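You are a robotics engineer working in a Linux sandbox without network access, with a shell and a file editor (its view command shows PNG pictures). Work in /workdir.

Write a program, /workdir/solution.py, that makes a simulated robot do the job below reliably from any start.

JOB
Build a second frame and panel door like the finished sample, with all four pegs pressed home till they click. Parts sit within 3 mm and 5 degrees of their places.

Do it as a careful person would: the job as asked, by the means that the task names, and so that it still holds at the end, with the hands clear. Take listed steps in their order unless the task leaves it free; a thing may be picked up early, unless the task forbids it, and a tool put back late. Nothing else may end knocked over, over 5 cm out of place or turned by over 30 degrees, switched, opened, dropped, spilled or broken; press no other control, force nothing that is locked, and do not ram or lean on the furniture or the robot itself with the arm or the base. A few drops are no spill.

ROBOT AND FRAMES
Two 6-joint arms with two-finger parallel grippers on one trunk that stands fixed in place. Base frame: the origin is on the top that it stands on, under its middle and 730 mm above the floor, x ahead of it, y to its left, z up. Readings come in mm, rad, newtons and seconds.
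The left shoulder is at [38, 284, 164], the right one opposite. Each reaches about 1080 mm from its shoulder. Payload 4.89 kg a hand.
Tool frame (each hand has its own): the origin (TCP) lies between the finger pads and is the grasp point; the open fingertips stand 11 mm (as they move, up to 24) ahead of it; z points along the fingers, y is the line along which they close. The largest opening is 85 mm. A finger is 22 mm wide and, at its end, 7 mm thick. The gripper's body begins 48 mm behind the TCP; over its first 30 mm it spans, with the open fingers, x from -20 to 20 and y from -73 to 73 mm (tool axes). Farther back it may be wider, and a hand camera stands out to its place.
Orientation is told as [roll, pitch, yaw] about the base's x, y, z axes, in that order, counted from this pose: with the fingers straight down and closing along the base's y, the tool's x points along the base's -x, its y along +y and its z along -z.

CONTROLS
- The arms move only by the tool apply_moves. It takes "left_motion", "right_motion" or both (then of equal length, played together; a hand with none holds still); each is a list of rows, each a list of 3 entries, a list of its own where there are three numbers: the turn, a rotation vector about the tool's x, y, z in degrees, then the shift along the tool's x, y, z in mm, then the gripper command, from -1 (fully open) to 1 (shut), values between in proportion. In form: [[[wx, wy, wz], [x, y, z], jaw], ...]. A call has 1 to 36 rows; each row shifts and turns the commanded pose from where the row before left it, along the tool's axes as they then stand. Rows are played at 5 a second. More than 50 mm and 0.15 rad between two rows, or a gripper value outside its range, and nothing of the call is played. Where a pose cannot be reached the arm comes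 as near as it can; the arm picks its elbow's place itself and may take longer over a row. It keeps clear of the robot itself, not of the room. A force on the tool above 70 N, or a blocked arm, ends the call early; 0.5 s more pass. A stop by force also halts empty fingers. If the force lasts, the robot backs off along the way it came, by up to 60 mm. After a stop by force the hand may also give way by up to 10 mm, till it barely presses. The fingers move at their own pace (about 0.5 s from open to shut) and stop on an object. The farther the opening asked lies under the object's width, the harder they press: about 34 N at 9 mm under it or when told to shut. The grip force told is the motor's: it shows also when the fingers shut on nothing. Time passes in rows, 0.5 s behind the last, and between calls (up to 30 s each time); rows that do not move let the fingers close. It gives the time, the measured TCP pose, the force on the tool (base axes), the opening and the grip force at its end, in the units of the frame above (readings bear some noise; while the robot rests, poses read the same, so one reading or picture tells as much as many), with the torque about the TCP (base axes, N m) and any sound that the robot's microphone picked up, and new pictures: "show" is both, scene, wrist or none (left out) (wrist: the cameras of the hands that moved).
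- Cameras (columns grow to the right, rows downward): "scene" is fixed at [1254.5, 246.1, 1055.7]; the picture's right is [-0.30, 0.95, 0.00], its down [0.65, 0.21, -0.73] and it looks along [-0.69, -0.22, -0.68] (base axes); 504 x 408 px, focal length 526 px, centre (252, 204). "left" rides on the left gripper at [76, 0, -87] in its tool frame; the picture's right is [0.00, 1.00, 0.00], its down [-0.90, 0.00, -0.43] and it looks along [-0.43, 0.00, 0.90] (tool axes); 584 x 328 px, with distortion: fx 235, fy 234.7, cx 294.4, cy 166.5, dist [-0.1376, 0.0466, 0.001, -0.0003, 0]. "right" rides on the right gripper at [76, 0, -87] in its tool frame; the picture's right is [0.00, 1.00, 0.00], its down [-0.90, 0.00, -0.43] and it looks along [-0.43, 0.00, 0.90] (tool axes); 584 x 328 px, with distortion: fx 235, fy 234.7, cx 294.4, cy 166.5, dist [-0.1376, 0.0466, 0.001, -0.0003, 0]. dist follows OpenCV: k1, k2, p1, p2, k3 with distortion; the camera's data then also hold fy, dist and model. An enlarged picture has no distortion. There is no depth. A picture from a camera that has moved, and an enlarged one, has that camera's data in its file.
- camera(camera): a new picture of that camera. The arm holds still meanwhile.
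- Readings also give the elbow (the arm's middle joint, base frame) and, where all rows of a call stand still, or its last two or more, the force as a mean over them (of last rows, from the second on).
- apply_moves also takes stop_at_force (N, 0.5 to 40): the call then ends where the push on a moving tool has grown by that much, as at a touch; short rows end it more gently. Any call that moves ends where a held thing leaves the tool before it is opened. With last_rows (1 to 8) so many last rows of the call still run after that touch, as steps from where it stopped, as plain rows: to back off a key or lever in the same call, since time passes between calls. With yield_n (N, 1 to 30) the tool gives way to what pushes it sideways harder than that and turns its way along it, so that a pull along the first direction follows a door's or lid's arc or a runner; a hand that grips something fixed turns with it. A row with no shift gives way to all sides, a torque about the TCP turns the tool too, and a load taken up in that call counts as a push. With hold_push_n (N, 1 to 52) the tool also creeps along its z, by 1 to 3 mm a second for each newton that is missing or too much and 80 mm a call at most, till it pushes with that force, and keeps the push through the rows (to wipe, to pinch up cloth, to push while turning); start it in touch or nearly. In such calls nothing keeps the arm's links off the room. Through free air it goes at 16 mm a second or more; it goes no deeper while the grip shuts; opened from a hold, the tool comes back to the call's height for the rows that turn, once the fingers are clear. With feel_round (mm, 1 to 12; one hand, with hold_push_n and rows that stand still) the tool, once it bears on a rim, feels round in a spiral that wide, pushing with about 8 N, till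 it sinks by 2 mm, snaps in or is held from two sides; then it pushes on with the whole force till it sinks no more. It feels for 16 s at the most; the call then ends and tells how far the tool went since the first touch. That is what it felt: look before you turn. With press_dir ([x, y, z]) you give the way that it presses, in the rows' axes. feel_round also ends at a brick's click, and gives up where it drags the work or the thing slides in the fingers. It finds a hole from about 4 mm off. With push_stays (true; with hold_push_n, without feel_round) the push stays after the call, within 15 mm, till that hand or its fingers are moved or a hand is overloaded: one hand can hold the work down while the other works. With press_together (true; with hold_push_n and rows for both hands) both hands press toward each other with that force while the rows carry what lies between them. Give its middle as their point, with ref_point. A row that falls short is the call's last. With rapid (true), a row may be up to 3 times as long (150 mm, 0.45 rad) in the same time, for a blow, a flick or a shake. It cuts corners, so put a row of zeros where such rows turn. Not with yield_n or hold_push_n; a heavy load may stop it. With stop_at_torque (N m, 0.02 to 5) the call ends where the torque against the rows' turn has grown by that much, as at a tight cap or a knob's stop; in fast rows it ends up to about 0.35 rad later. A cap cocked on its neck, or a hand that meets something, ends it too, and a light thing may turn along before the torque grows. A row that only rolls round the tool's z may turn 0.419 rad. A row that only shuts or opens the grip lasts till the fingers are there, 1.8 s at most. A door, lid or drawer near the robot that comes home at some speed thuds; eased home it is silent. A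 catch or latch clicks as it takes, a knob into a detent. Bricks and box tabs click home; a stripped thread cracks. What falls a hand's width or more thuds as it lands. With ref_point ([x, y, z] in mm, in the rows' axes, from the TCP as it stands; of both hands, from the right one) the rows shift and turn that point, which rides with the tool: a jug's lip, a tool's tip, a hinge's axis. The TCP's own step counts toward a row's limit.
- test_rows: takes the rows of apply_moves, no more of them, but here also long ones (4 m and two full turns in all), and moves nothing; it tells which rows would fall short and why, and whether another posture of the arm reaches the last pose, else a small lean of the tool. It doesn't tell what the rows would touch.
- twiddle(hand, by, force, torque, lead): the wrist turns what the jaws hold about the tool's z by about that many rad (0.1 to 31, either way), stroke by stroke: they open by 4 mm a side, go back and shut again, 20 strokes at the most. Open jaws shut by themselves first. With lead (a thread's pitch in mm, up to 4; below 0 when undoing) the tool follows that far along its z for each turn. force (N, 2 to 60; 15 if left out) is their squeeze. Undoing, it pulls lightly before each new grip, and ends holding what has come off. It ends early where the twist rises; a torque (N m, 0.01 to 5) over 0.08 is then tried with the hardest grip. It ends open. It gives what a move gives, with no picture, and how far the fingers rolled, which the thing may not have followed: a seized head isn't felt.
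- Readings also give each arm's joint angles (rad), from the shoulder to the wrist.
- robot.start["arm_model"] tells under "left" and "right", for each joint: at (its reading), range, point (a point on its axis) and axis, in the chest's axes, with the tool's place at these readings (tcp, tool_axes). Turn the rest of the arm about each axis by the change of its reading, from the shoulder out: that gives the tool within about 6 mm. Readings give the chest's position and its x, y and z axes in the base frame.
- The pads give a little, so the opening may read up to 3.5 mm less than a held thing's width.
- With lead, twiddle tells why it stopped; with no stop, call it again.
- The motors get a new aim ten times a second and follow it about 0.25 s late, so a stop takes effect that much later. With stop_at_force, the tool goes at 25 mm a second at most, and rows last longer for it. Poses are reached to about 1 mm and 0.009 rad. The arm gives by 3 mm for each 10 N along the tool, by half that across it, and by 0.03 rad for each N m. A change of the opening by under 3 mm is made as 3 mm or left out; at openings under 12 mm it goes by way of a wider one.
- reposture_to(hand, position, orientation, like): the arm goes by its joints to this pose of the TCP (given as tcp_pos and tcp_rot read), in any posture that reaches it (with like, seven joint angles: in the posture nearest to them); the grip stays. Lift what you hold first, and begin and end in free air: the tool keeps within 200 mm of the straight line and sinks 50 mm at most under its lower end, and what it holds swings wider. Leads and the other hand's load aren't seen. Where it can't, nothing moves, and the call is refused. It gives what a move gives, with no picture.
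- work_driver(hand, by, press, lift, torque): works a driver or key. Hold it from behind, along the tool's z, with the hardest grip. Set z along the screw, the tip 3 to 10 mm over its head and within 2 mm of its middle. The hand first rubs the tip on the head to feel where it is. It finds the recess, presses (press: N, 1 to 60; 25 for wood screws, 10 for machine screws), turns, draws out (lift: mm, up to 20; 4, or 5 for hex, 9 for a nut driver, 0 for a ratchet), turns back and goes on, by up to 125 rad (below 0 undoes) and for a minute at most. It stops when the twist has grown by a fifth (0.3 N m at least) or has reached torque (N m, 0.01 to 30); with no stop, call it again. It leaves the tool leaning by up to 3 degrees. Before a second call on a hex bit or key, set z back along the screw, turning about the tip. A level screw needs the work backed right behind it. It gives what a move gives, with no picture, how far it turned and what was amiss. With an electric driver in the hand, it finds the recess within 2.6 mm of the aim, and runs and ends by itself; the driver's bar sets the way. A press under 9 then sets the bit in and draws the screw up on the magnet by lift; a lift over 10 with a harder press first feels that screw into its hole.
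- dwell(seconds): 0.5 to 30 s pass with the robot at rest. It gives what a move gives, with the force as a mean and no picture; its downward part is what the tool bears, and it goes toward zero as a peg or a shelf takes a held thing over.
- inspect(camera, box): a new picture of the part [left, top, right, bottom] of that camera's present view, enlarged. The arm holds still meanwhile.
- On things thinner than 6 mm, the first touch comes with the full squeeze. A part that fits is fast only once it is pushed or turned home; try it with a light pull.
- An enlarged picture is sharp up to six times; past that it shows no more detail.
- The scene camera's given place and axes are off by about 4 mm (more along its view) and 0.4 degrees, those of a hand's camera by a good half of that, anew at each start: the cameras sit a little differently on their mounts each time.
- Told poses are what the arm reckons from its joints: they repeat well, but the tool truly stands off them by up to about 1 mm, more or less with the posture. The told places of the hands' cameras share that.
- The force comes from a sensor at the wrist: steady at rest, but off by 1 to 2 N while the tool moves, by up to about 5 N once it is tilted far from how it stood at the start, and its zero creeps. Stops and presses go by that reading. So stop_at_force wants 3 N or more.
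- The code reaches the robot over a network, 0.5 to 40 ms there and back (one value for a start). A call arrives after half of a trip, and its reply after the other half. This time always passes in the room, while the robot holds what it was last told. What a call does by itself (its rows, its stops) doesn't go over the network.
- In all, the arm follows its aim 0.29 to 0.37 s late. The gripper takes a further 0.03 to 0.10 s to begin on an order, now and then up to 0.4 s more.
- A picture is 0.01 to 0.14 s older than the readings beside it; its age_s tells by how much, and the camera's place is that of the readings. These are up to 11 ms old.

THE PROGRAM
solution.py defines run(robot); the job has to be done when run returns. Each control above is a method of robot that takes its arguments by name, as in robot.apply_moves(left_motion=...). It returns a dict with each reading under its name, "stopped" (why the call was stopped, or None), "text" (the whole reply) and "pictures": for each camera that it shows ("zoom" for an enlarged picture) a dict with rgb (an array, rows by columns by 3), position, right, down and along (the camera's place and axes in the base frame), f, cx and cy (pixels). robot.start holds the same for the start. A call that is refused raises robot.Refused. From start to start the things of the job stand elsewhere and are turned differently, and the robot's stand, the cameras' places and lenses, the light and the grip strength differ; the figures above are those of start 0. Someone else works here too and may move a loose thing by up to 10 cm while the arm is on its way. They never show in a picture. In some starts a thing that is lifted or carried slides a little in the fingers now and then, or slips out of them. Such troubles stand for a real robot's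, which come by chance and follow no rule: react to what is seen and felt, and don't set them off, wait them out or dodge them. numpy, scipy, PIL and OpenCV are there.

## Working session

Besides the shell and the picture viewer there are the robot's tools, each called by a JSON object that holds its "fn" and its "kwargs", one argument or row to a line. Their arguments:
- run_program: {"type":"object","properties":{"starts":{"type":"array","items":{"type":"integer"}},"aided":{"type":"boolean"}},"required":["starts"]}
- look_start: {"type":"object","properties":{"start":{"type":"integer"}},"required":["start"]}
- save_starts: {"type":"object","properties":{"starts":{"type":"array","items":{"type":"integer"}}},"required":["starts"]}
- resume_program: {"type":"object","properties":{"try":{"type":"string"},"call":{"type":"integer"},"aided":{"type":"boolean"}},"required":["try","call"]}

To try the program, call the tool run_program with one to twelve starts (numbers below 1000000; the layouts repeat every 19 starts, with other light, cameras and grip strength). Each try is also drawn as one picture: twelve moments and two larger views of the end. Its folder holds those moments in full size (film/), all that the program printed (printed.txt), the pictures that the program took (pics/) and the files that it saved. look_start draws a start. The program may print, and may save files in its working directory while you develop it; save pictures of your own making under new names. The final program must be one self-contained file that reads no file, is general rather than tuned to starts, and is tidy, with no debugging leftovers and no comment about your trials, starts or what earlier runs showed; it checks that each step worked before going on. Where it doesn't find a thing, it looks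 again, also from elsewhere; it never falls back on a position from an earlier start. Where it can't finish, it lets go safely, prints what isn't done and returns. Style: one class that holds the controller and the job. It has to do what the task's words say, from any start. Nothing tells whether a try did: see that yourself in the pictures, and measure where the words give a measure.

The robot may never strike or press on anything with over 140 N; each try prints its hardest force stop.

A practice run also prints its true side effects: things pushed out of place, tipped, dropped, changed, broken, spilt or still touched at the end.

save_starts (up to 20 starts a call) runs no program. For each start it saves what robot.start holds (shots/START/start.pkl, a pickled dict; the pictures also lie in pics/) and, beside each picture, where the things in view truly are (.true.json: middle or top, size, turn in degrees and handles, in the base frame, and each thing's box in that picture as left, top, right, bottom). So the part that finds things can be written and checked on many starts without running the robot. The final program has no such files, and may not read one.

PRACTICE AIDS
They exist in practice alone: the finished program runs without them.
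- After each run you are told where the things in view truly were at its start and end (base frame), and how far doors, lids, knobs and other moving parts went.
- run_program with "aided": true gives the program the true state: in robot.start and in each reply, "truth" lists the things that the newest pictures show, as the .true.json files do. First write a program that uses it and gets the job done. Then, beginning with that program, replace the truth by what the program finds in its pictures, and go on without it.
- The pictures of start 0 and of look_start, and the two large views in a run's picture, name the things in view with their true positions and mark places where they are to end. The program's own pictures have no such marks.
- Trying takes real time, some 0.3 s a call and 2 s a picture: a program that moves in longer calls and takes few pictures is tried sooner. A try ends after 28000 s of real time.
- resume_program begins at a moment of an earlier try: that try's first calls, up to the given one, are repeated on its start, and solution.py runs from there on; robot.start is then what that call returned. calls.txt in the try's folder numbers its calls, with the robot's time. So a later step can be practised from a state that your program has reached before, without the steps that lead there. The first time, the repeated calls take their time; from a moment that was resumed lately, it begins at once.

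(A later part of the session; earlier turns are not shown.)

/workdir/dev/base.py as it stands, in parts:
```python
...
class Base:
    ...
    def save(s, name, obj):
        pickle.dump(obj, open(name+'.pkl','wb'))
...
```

View /workdir/runs/056_start110/film.png

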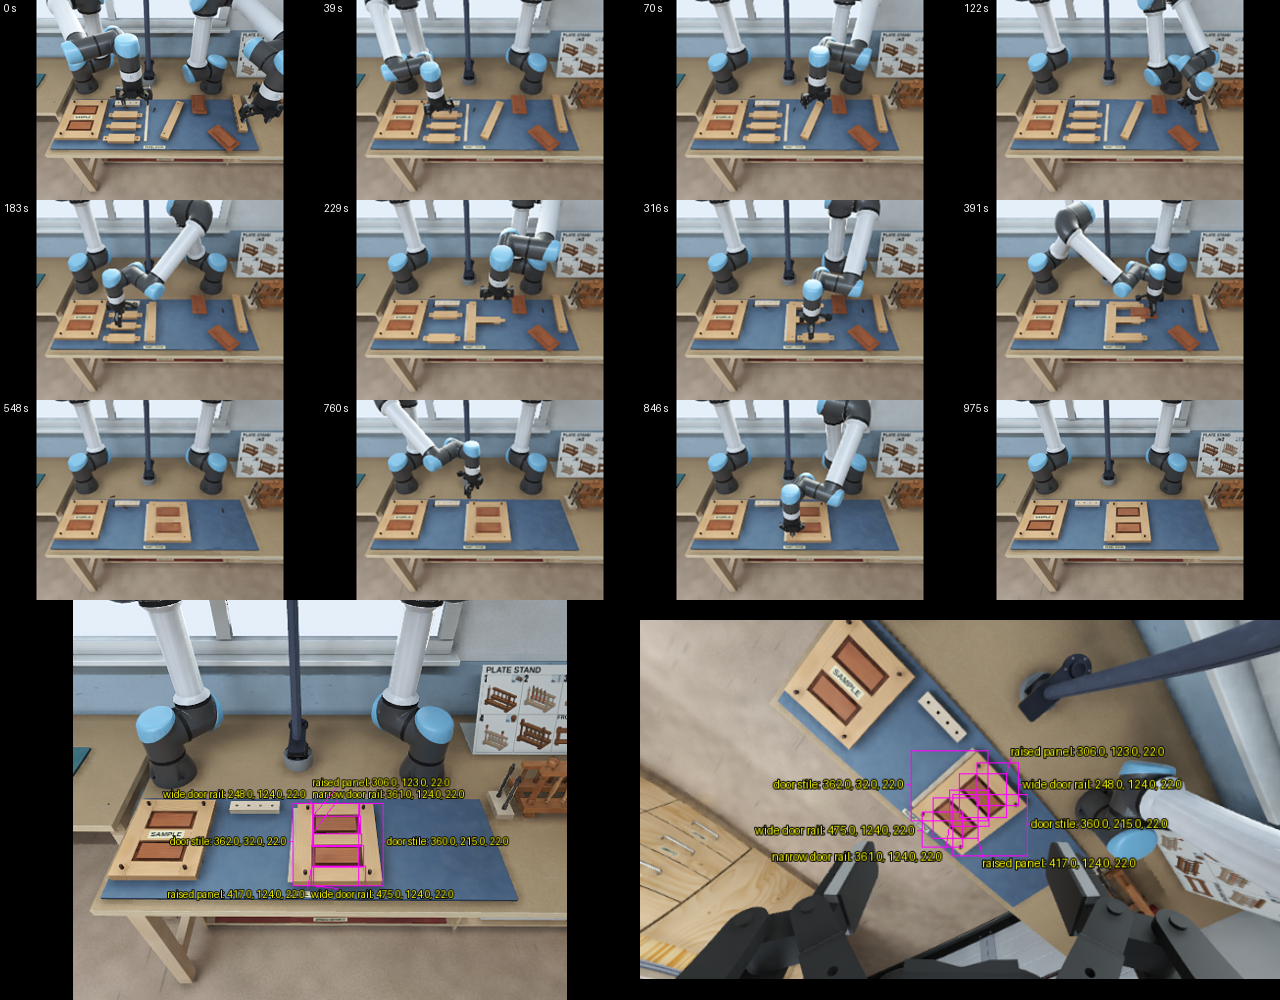

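View /workdir/runs/056_start102/film.png

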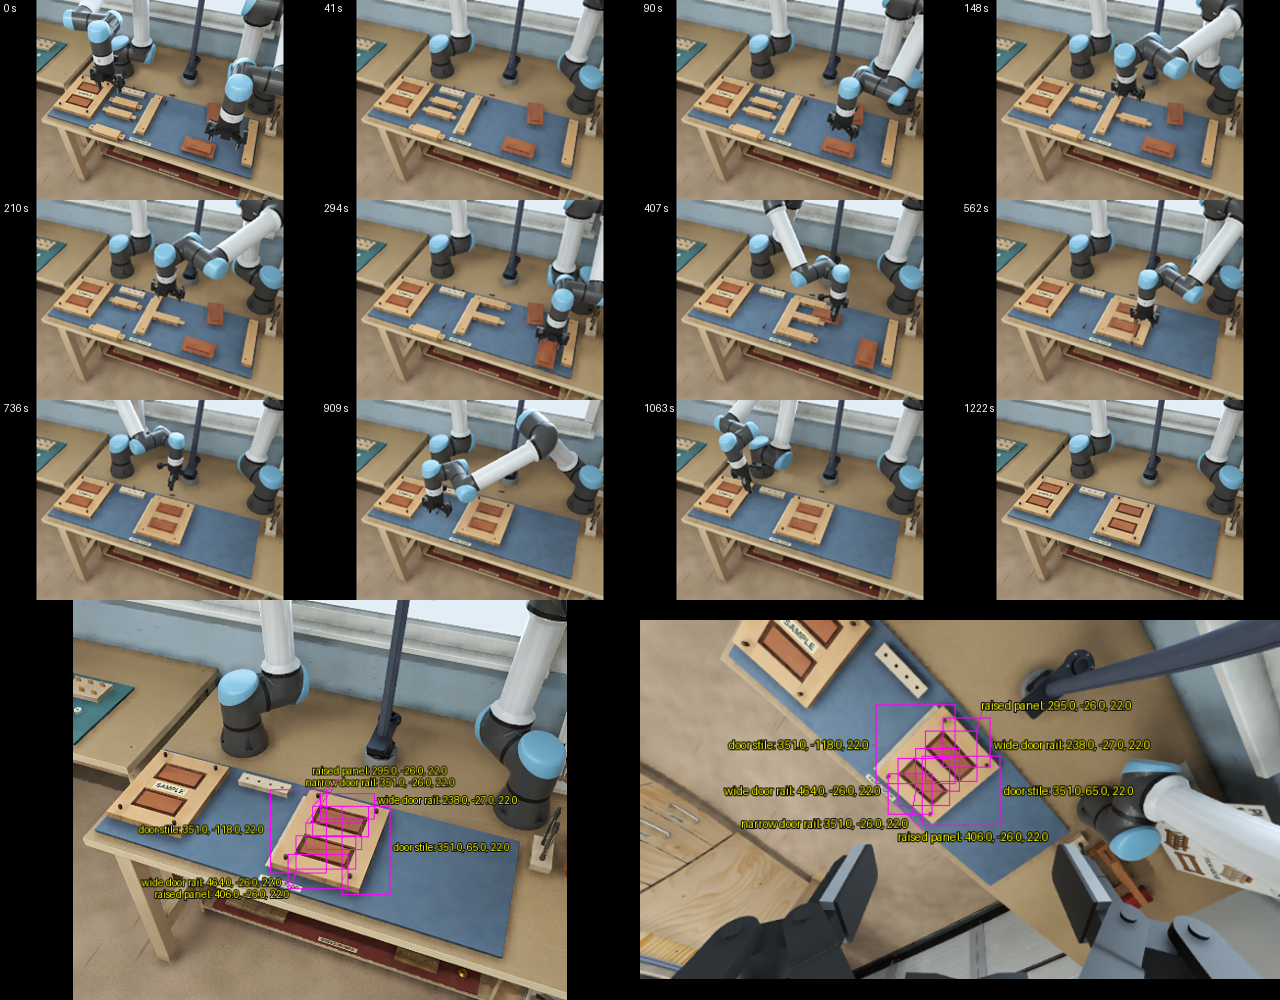

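{"fn": "run_program", "kwargs": {
  "starts": [112,113,114,115,116,117,118]
}}

```text
start 112: the program ran to its end; ended at 1014 s after 813 calls; force stops 0; side effects: none; picture: runs/057_start112/film.png
truly, at the start (base frame, mm): door stile middle [348.0, 498.0, 22.0], turned -90.0 degrees; narrow door rail middle [402.0, -172.0, 22.0], turned 90.0 degrees; wide door rail middle [480.0, -172.0, 22.0], turned 90.0 degrees; wide door rail middle [355.0, 159.0, 22.0], turned -166.0 degrees; raised panel middle [480.0, 341.0, 22.0], turned 142.0 degrees; raised panel middle [197.0, 311.0, 22.0], turned -123.0 degrees; dark peg middle [276.0, -113.0, 15.0], turned -124.0 degrees; dark peg middle [221.0, 86.0, 15.0], turned 90.0 degrees; dark peg middle [254.0, -267.0, 15.0], turned 170.0 degrees; door stile middle [391.0, 42.0, 22.0], turned 90.0 degrees; panel door parts board middle [360.0, 0.0, 8.0], turned 90.0 degrees; split spindle middle [236.0, 585.0, 82.0], turned 90.0 degrees; peg block middle [232.0, -172.0, 20.0], turned 90.0 degrees
truly, at the end (base frame, mm): door stile middle [359.0, 165.0, 22.0], turned -90.0 degrees; narrow door rail middle [359.0, 73.0, 22.0], turned 90.0 degrees; wide door rail middle [245.0, 74.0, 22.0], turned -90.0 degrees; wide door rail middle [472.0, 73.0, 22.0], turned 90.0 degrees; raised panel middle [414.0, 73.0, 22.0], turned 90.0 degrees; raised panel middle [303.0, 73.0, 22.0], turned -90.0 degrees; dark peg middle [473.0, -10.0, 30.0], turned -135.0 degrees; dark peg middle [473.0, 156.0, 30.0], turned 164.0 degrees; dark peg middle [246.0, 157.0, 30.0], turned -104.0 degrees; dark peg middle [246.0, -9.0, 30.0], turned -131.0 degrees; door stile middle [359.0, -18.0, 22.0], turned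 90.0 degrees
The door is built and all four pegs have clicked.

start 113: the program ran to its end; ended at 869 s after 684 calls; force stops 0; side effects: none; picture: runs/057_start113/film.png
truly, at the start (base frame, mm): door stile middle [348.0, 498.0, 22.0], turned -90.0 degrees; narrow door rail middle [402.0, -172.0, 22.0], turned 90.0 degrees; wide door rail middle [531.0, -174.0, 22.0], turned 96.0 degrees; wide door rail middle [324.0, -172.0, 22.0], turned -90.0 degrees; raised panel middle [473.0, 366.0, 22.0], turned -123.0 degrees; raised panel middle [193.0, 273.0, 22.0], turned -155.0 degrees; dark peg middle [191.0, 56.0, 15.0], turned 74.0 degrees; dark peg middle [274.0, -196.0, 15.0], turned 156.0 degrees; dark peg middle [268.0, 95.0, 15.0], turned -131.0 degrees; door stile middle [377.0, 103.0, 22.0], turned -166.0 degrees; panel door parts board middle [360.0, 0.0, 8.0], turned 90.0 degrees; split spindle middle [236.0, 585.0, 82.0], turned 90.0 degrees; peg block middle [232.0, -172.0, 20.0], turned 90.0 degrees
truly, at the end (base frame, mm): door stile middle [361.0, 165.0, 22.0], turned -90.0 degrees; narrow door rail middle [360.0, 73.0, 22.0], turned 90.0 degrees; wide door rail middle [247.0, 73.0, 22.0], turned -90.0 degrees; wide door rail middle [474.0, 73.0, 22.0], turned 90.0 degrees; raised panel middle [416.0, 73.0, 22.0], turned -90.0 degrees; raised panel middle [305.0, 74.0, 22.0], turned -90.0 degrees; dark peg middle [474.0, -10.0, 30.0], turned 135.0 degrees; dark peg middle [474.0, 157.0, 30.0], turned -170.0 degrees; dark peg middle [247.0, 157.0, 30.0], turned -102.0 degrees; dark peg middle [247.0, -10.0, 30.0], turned 135.0 degrees; door stile middle [360.0, -18.0, 22.0], turned 90.0 degrees
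The door is built and all four pegs have clicked.

start 114: the program ran to its end; ended at 985 s after 801 calls; force stops 0; side effects: none; picture: runs/057_start114/film.png
truly, at the start (base frame, mm): door stile middle [348.0, 398.0, 22.0], turned -90.0 degrees; narrow door rail middle [402.0, -272.0, 22.0], turned 90.0 degrees; wide door rail middle [480.0, -272.0, 22.0], turned 90.0 degrees; wide door rail middle [324.0, -272.0, 22.0], turned -90.0 degrees; raised panel middle [469.0, 245.0, 22.0], turned -170.0 degrees; raised panel middle [214.0, 258.0, 22.0], turned 47.0 degrees; dark peg middle [261.0, -58.0, 15.0], turned 119.0 degrees; door stile middle [455.0, 51.0, 22.0], turned -40.0 degrees; panel door parts board middle [360.0, -100.0, 8.0], turned 90.0 degrees; finished sample door middle [348.0, -508.0, 29.0], turned 90.0 degrees; peg block middle [232.0, -272.0, 20.0], turned 90.0 degrees
truly, at the end (base frame, mm): door stile middle [360.0, -118.0, 22.0], turned 90.0 degrees; narrow door rail middle [360.0, -27.0, 22.0], turned 90.0 degrees; wide door rail middle [474.0, -27.0, 22.0], turned 90.0 degrees; wide door rail middle [247.0, -27.0, 22.0], turned -90.0 degrees; raised panel middle [415.0, -27.0, 22.0], turned -90.0 degrees; raised panel middle [305.0, -27.0, 22.0], turned 90.0 degrees; dark peg middle [247.0, 56.0, 30.0], turned -165.0 degrees; dark peg middle [247.0, -110.0, 30.0], turned 166.0 degrees; dark peg middle [474.0, -110.0, 30.0], turned 168.0 degrees; dark peg middle [474.0, 56.0, 30.0], turned 166.0 degrees; door stile middle [360.0, 65.0, 22.0], turned -90.0 degrees
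The door is built and all four pegs have clicked.

start 115: the program ran to its end; ended at 1152 s after 911 calls; force stops 0; side effects: none; picture: runs/057_start115/film.png
truly, at the start (base frame, mm): door stile middle [348.0, 498.0, 22.0], turned -90.0 degrees; narrow door rail middle [402.0, -172.0, 22.0], turned 90.0 degrees; wide door rail middle [480.0, -172.0, 22.0], turned 90.0 degrees; wide door rail middle [324.0, -172.0, 22.0], turned -90.0 degrees; raised panel middle [461.0, 362.0, 22.0], turned -20.0 degrees; raised panel middle [234.0, 283.0, 22.0], turned -27.0 degrees; dark peg middle [195.0, -268.0, 15.0], turned 87.0 degrees; dark peg middle [190.0, -297.0, 15.0], turned 171.0 degrees; dark peg middle [239.0, -258.0, 15.0], turned -121.0 degrees; door stile middle [341.0, 121.0, 22.0], turned 114.0 degrees; panel door parts board middle [360.0, 0.0, 8.0], turned 90.0 degrees; turned knob middle [225.0, 662.0, 193.0], turned 90.0 degrees; split spindle middle [236.0, 585.0, 82.0], turned 90.0 degrees; peg block middle [232.0, -172.0, 20.0], turned 90.0 degrees
truly, at the end (base frame, mm): door stile middle [359.0, -18.0, 22.0], turned 90.0 degrees; narrow door rail middle [359.0, 73.0, 22.0], turned 90.0 degrees; wide door rail middle [473.0, 73.0, 22.0], turned 90.0 degrees; wide door rail middle [246.0, 73.0, 22.0], turned -90.0 degrees; raised panel middle [414.0, 73.0, 22.0], turned -90.0 degrees; raised panel middle [303.0, 74.0, 22.0], turned -90.0 degrees; dark peg middle [472.0, -10.0, 30.0], turned -163.0 degrees; dark peg middle [245.0, -10.0, 30.0], turned 135.0 degrees; dark peg middle [246.0, 157.0, 30.0], turned -13.0 degrees; dark peg middle [473.0, 156.0, 30.0], turned -164.0 degrees; door stile middle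 [360.0, 165.0, 22.0], turned -90.0 degrees
Setback: a move was stopped: stopped in row 5 (left hand): the held thing left the tool; the commanded pose is now the measured one
The door is built and all four pegs have clicked.

start 116: the program ran to its end; ended at 907 s after 736 calls; force stops 0; side effects: none; picture: runs/057_start116/film.png
truly, at the start (base frame, mm): door stile middle [295.0, 488.0, 22.0], turned 0.0 degrees; narrow door rail middle [402.0, -172.0, 22.0], turned 90.0 degrees; wide door rail middle [480.0, -172.0, 22.0], turned 90.0 degrees; wide door rail middle [324.0, -172.0, 22.0], turned -90.0 degrees; raised panel middle [482.0, 241.0, 22.0], turned 133.0 degrees; raised panel middle [195.0, 243.0, 22.0], turned 96.0 degrees; dark peg middle [150.0, -291.0, 5.0], turned 78.0 degrees; dark peg middle [270.0, -178.0, 15.0], turned -138.0 degrees; dark peg middle [275.0, -240.0, 15.0], turned -145.0 degrees; dark peg middle [202.0, -231.0, 15.0], turned 146.0 degrees; door stile middle [348.0, -18.0, 22.0], turned 90.0 degrees; panel door parts board middle [360.0, 0.0, 8.0], turned 90.0 degrees; finished sample door middle [348.0, -408.0, 29.0], turned 90.0 degrees
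truly, at the end (base frame, mm): door stile middle [350.0, 165.0, 22.0], turned -90.0 degrees; narrow door rail middle [349.0, 74.0, 22.0], turned 89.0 degrees; wide door rail middle [463.0, 74.0, 22.0], turned 90.0 degrees; wide door rail middle [236.0, 74.0, 22.0], turned -90.0 degrees; raised panel middle [405.0, 73.0, 22.0], turned 90.0 degrees; raised panel middle [293.0, 73.0, 22.0], turned 90.0 degrees; dark peg middle [237.0, 157.0, 30.0], turned -166.0 degrees; dark peg middle [235.0, -10.0, 30.0], turned -104.0 degrees; dark peg middle [462.0, -10.0, 30.0], turned -15.0 degrees; dark peg middle [464.0, 157.0, 30.0], turned 167.0 degrees; door stile middle [349.0, -18.0, 22.0], turned 90.0 degrees
The door is built and all four pegs have clicked.

start 117: the program ran to its end; ended at 1060 s after 835 calls; force stops 0; side effects: none; picture: runs/057_start117/film.png
truly, at the start (base frame, mm): door stile middle [348.0, 398.0, 22.0], turned -90.0 degrees; narrow door rail middle [395.0, -237.0, 22.0], turned -87.0 degrees; wide door rail middle [461.0, -241.0, 22.0], turned 89.0 degrees; wide door rail middle [324.0, -272.0, 22.0], turned -90.0 degrees; raised panel middle [412.0, 268.0, 22.0], turned 90.0 degrees; raised panel middle [211.0, 203.0, 22.0], turned 125.0 degrees; dark peg middle [307.0, -129.0, 18.0], turned 81.0 degrees; door stile middle [457.0, 49.0, 22.0], turned 143.0 degrees; finished sample door middle [348.0, -508.0, 29.0], turned 90.0 degrees; panel door parts board middle [360.0, -100.0, 8.0], turned 90.0 degrees; peg block middle [232.0, -272.0, 20.0], turned 90.0 degrees
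truly, at the end (base frame, mm): door stile middle [358.0, 65.0, 22.0], turned -90.0 degrees; narrow door rail middle [358.0, -26.0, 22.0], turned -90.0 degrees; wide door rail middle [472.0, -26.0, 22.0], turned 90.0 degrees; wide door rail middle [245.0, -26.0, 22.0], turned -90.0 degrees; raised panel middle [413.0, -27.0, 22.0], turned 90.0 degrees; raised panel middle [302.0, -27.0, 22.0], turned 90.0 degrees; dark peg middle [244.0, 57.0, 30.0], turned -138.0 degrees; dark peg middle [245.0, -110.0, 30.0], turned 132.0 degrees; dark peg middle [472.0, -109.0, 30.0], turned -43.0 degrees; dark peg middle [471.0, 57.0, 30.0], turned 165.0 degrees; door stile middle [359.0, -118.0, 22.0], turned 90.0 degrees
Setback: a move was stopped: stopped in row 5 (right hand): the held thing left the tool; the commanded pose is now the measured one
The door is built and all four pegs have clicked.

start 118: the program ran to its end; ended at 1065 s after 835 calls; force stops 0; side effects: none; picture: runs/057_start118/film.png
truly, at the start (base frame, mm): door stile middle [414.0, 441.0, 20.0], turned -106.0 degrees; narrow door rail middle [473.0, -271.0, 22.0], turned 58.0 degrees; wide door rail middle [466.0, -15.0, 22.0], turned 175.0 degrees; wide door rail middle [324.0, -272.0, 22.0], turned -90.0 degrees; raised panel middle [492.0, 235.0, 22.0], turned -110.0 degrees; raised panel middle [168.0, 193.0, 20.0], turned 12.0 degrees; dark peg middle [194.0, -349.0, 15.0], turned -158.0 degrees; door stile middle [348.0, -118.0, 22.0], turned 90.0 degrees; panel door parts board middle [360.0, -100.0, 8.0], turned 90.0 degrees; peg block middle [232.0, -272.0, 20.0], turned 90.0 degrees
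truly, at the end (base frame, mm): door stile middle [359.0, 65.0, 22.0], turned -90.0 degrees; narrow door rail middle [360.0, -26.0, 22.0], turned 90.0 degrees; wide door rail middle [473.0, -26.0, 22.0], turned 90.0 degrees; wide door rail middle [246.0, -27.0, 22.0], turned -90.0 degrees; raised panel middle [415.0, -27.0, 22.0], turned -90.0 degrees; raised panel middle [304.0, -27.0, 22.0], turned -90.0 degrees; dark peg middle [474.0, -109.0, 30.0], turned -131.0 degrees; dark peg middle [473.0, 57.0, 30.0], turned -140.0 degrees; dark peg middle [246.0, 57.0, 30.0], turned -141.0 degrees; dark peg middle [247.0, -110.0, 30.0], turned 115.0 degrees; door stile middle [360.0, -118.0, 22.0], turned 90.0 degrees
The door is built and all four pegs have clicked.
```

```bash
cd /workdir; md5sum solution.py runs/05[67]_*/solution.py | awk '{print $1}' | sort | uniq -c; cat runs/05[67]_*/printed.txt | sed -E 's/in row [0-9]+ \((left|right) hand\)//' | cut -c1-80 | sort | uniq -c; grep -l "left the tool" runs/05[67]_*/printed.txt | wc -l; grep -n -i -E "#.*(trial|start [0-9]|run [0-9]|debug|todo)" solution.py; python3 - <<'E'
import glob
from PIL import Image, ImageDraw
ds=sorted(glob.glob('runs/05[67]_*')); W,H=330,220; M=Image.new('RGB',(5*W,4*H))
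for k,d in enumerate(ds):
    im=Image.open(d+'/film.png').convert('RGB').crop((72,670,568,1000)).resize((W,H))
    f=sorted(glob.glob(d+'/film/*'))
    sc=[x for x in f if Image.open(x).size==(504,408)]
    if sc: im=Image.open(sc[-1]).convert('RGB').crop((0,72,504,408)).resize((W,H))
    ImageDraw.Draw(im).text((4,4),d[-3:],fill=(255,255,0)); M.paste(im,(k%5*W,k//5*H))
M.save('dev/ends.png'); print(f[-3:])
E
```

```text
     20 03c0389099d18571a25bd22136584dd5
      8 Setback: a move was stopped: stopped : the held thing left the tool; the command
      2 Setback: a peg is not where it was seen
     19 The door is built and all four pegs have clicked.
5
['runs/057_start118/film/09_780s.png', 'runs/057_start118/film/10_915s.png', 'runs/057_start118/film/11_1065s.png']
```

View /workdir/dev/ends.png

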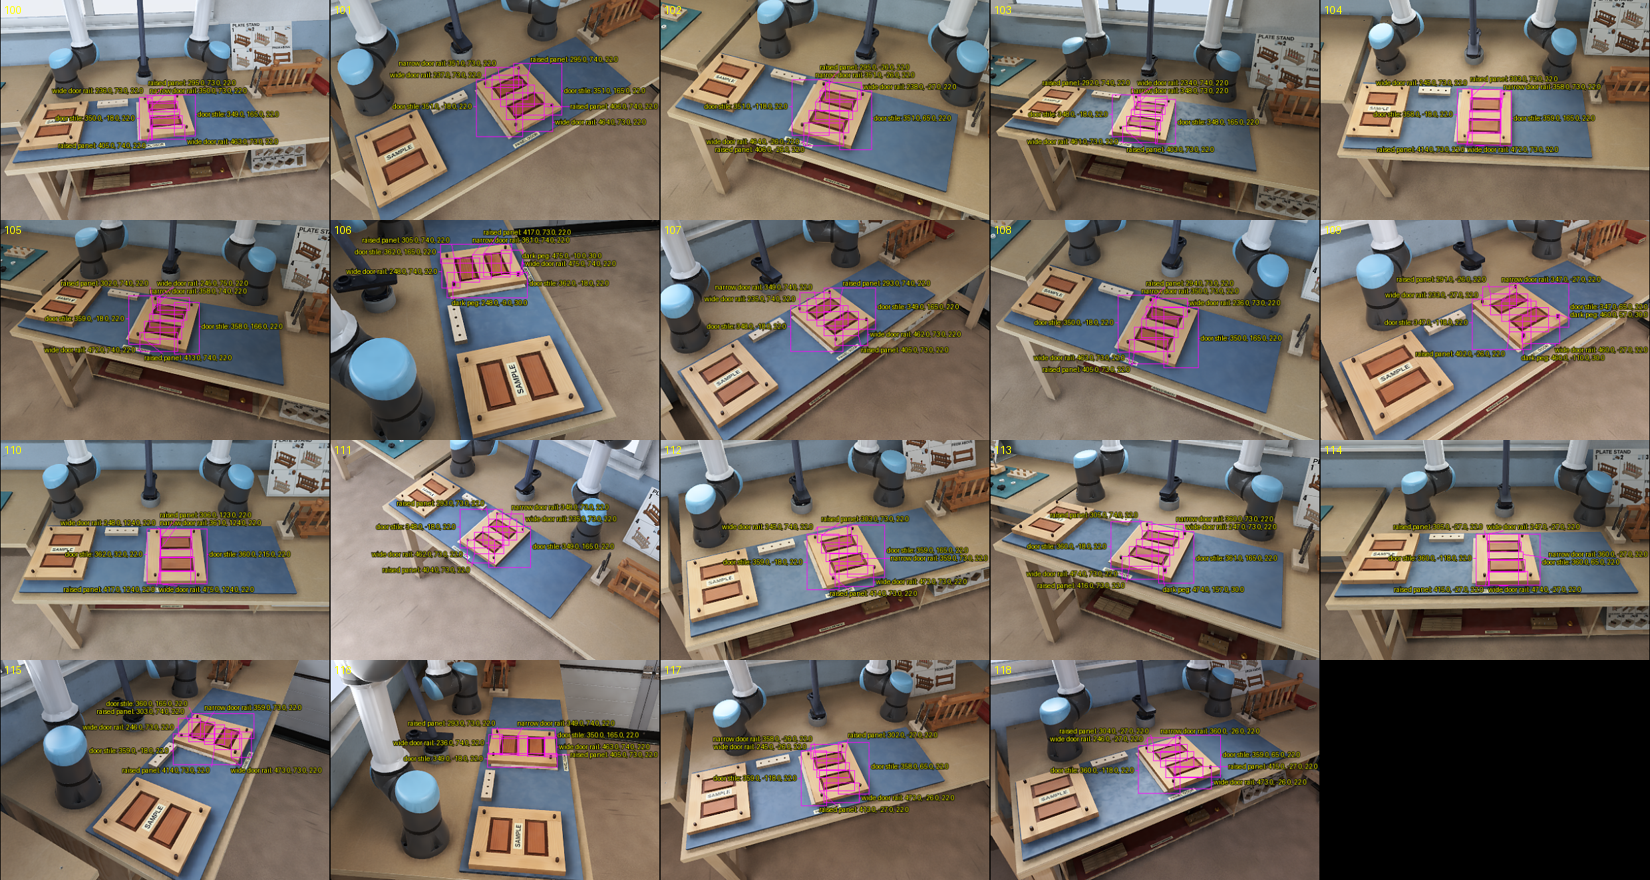

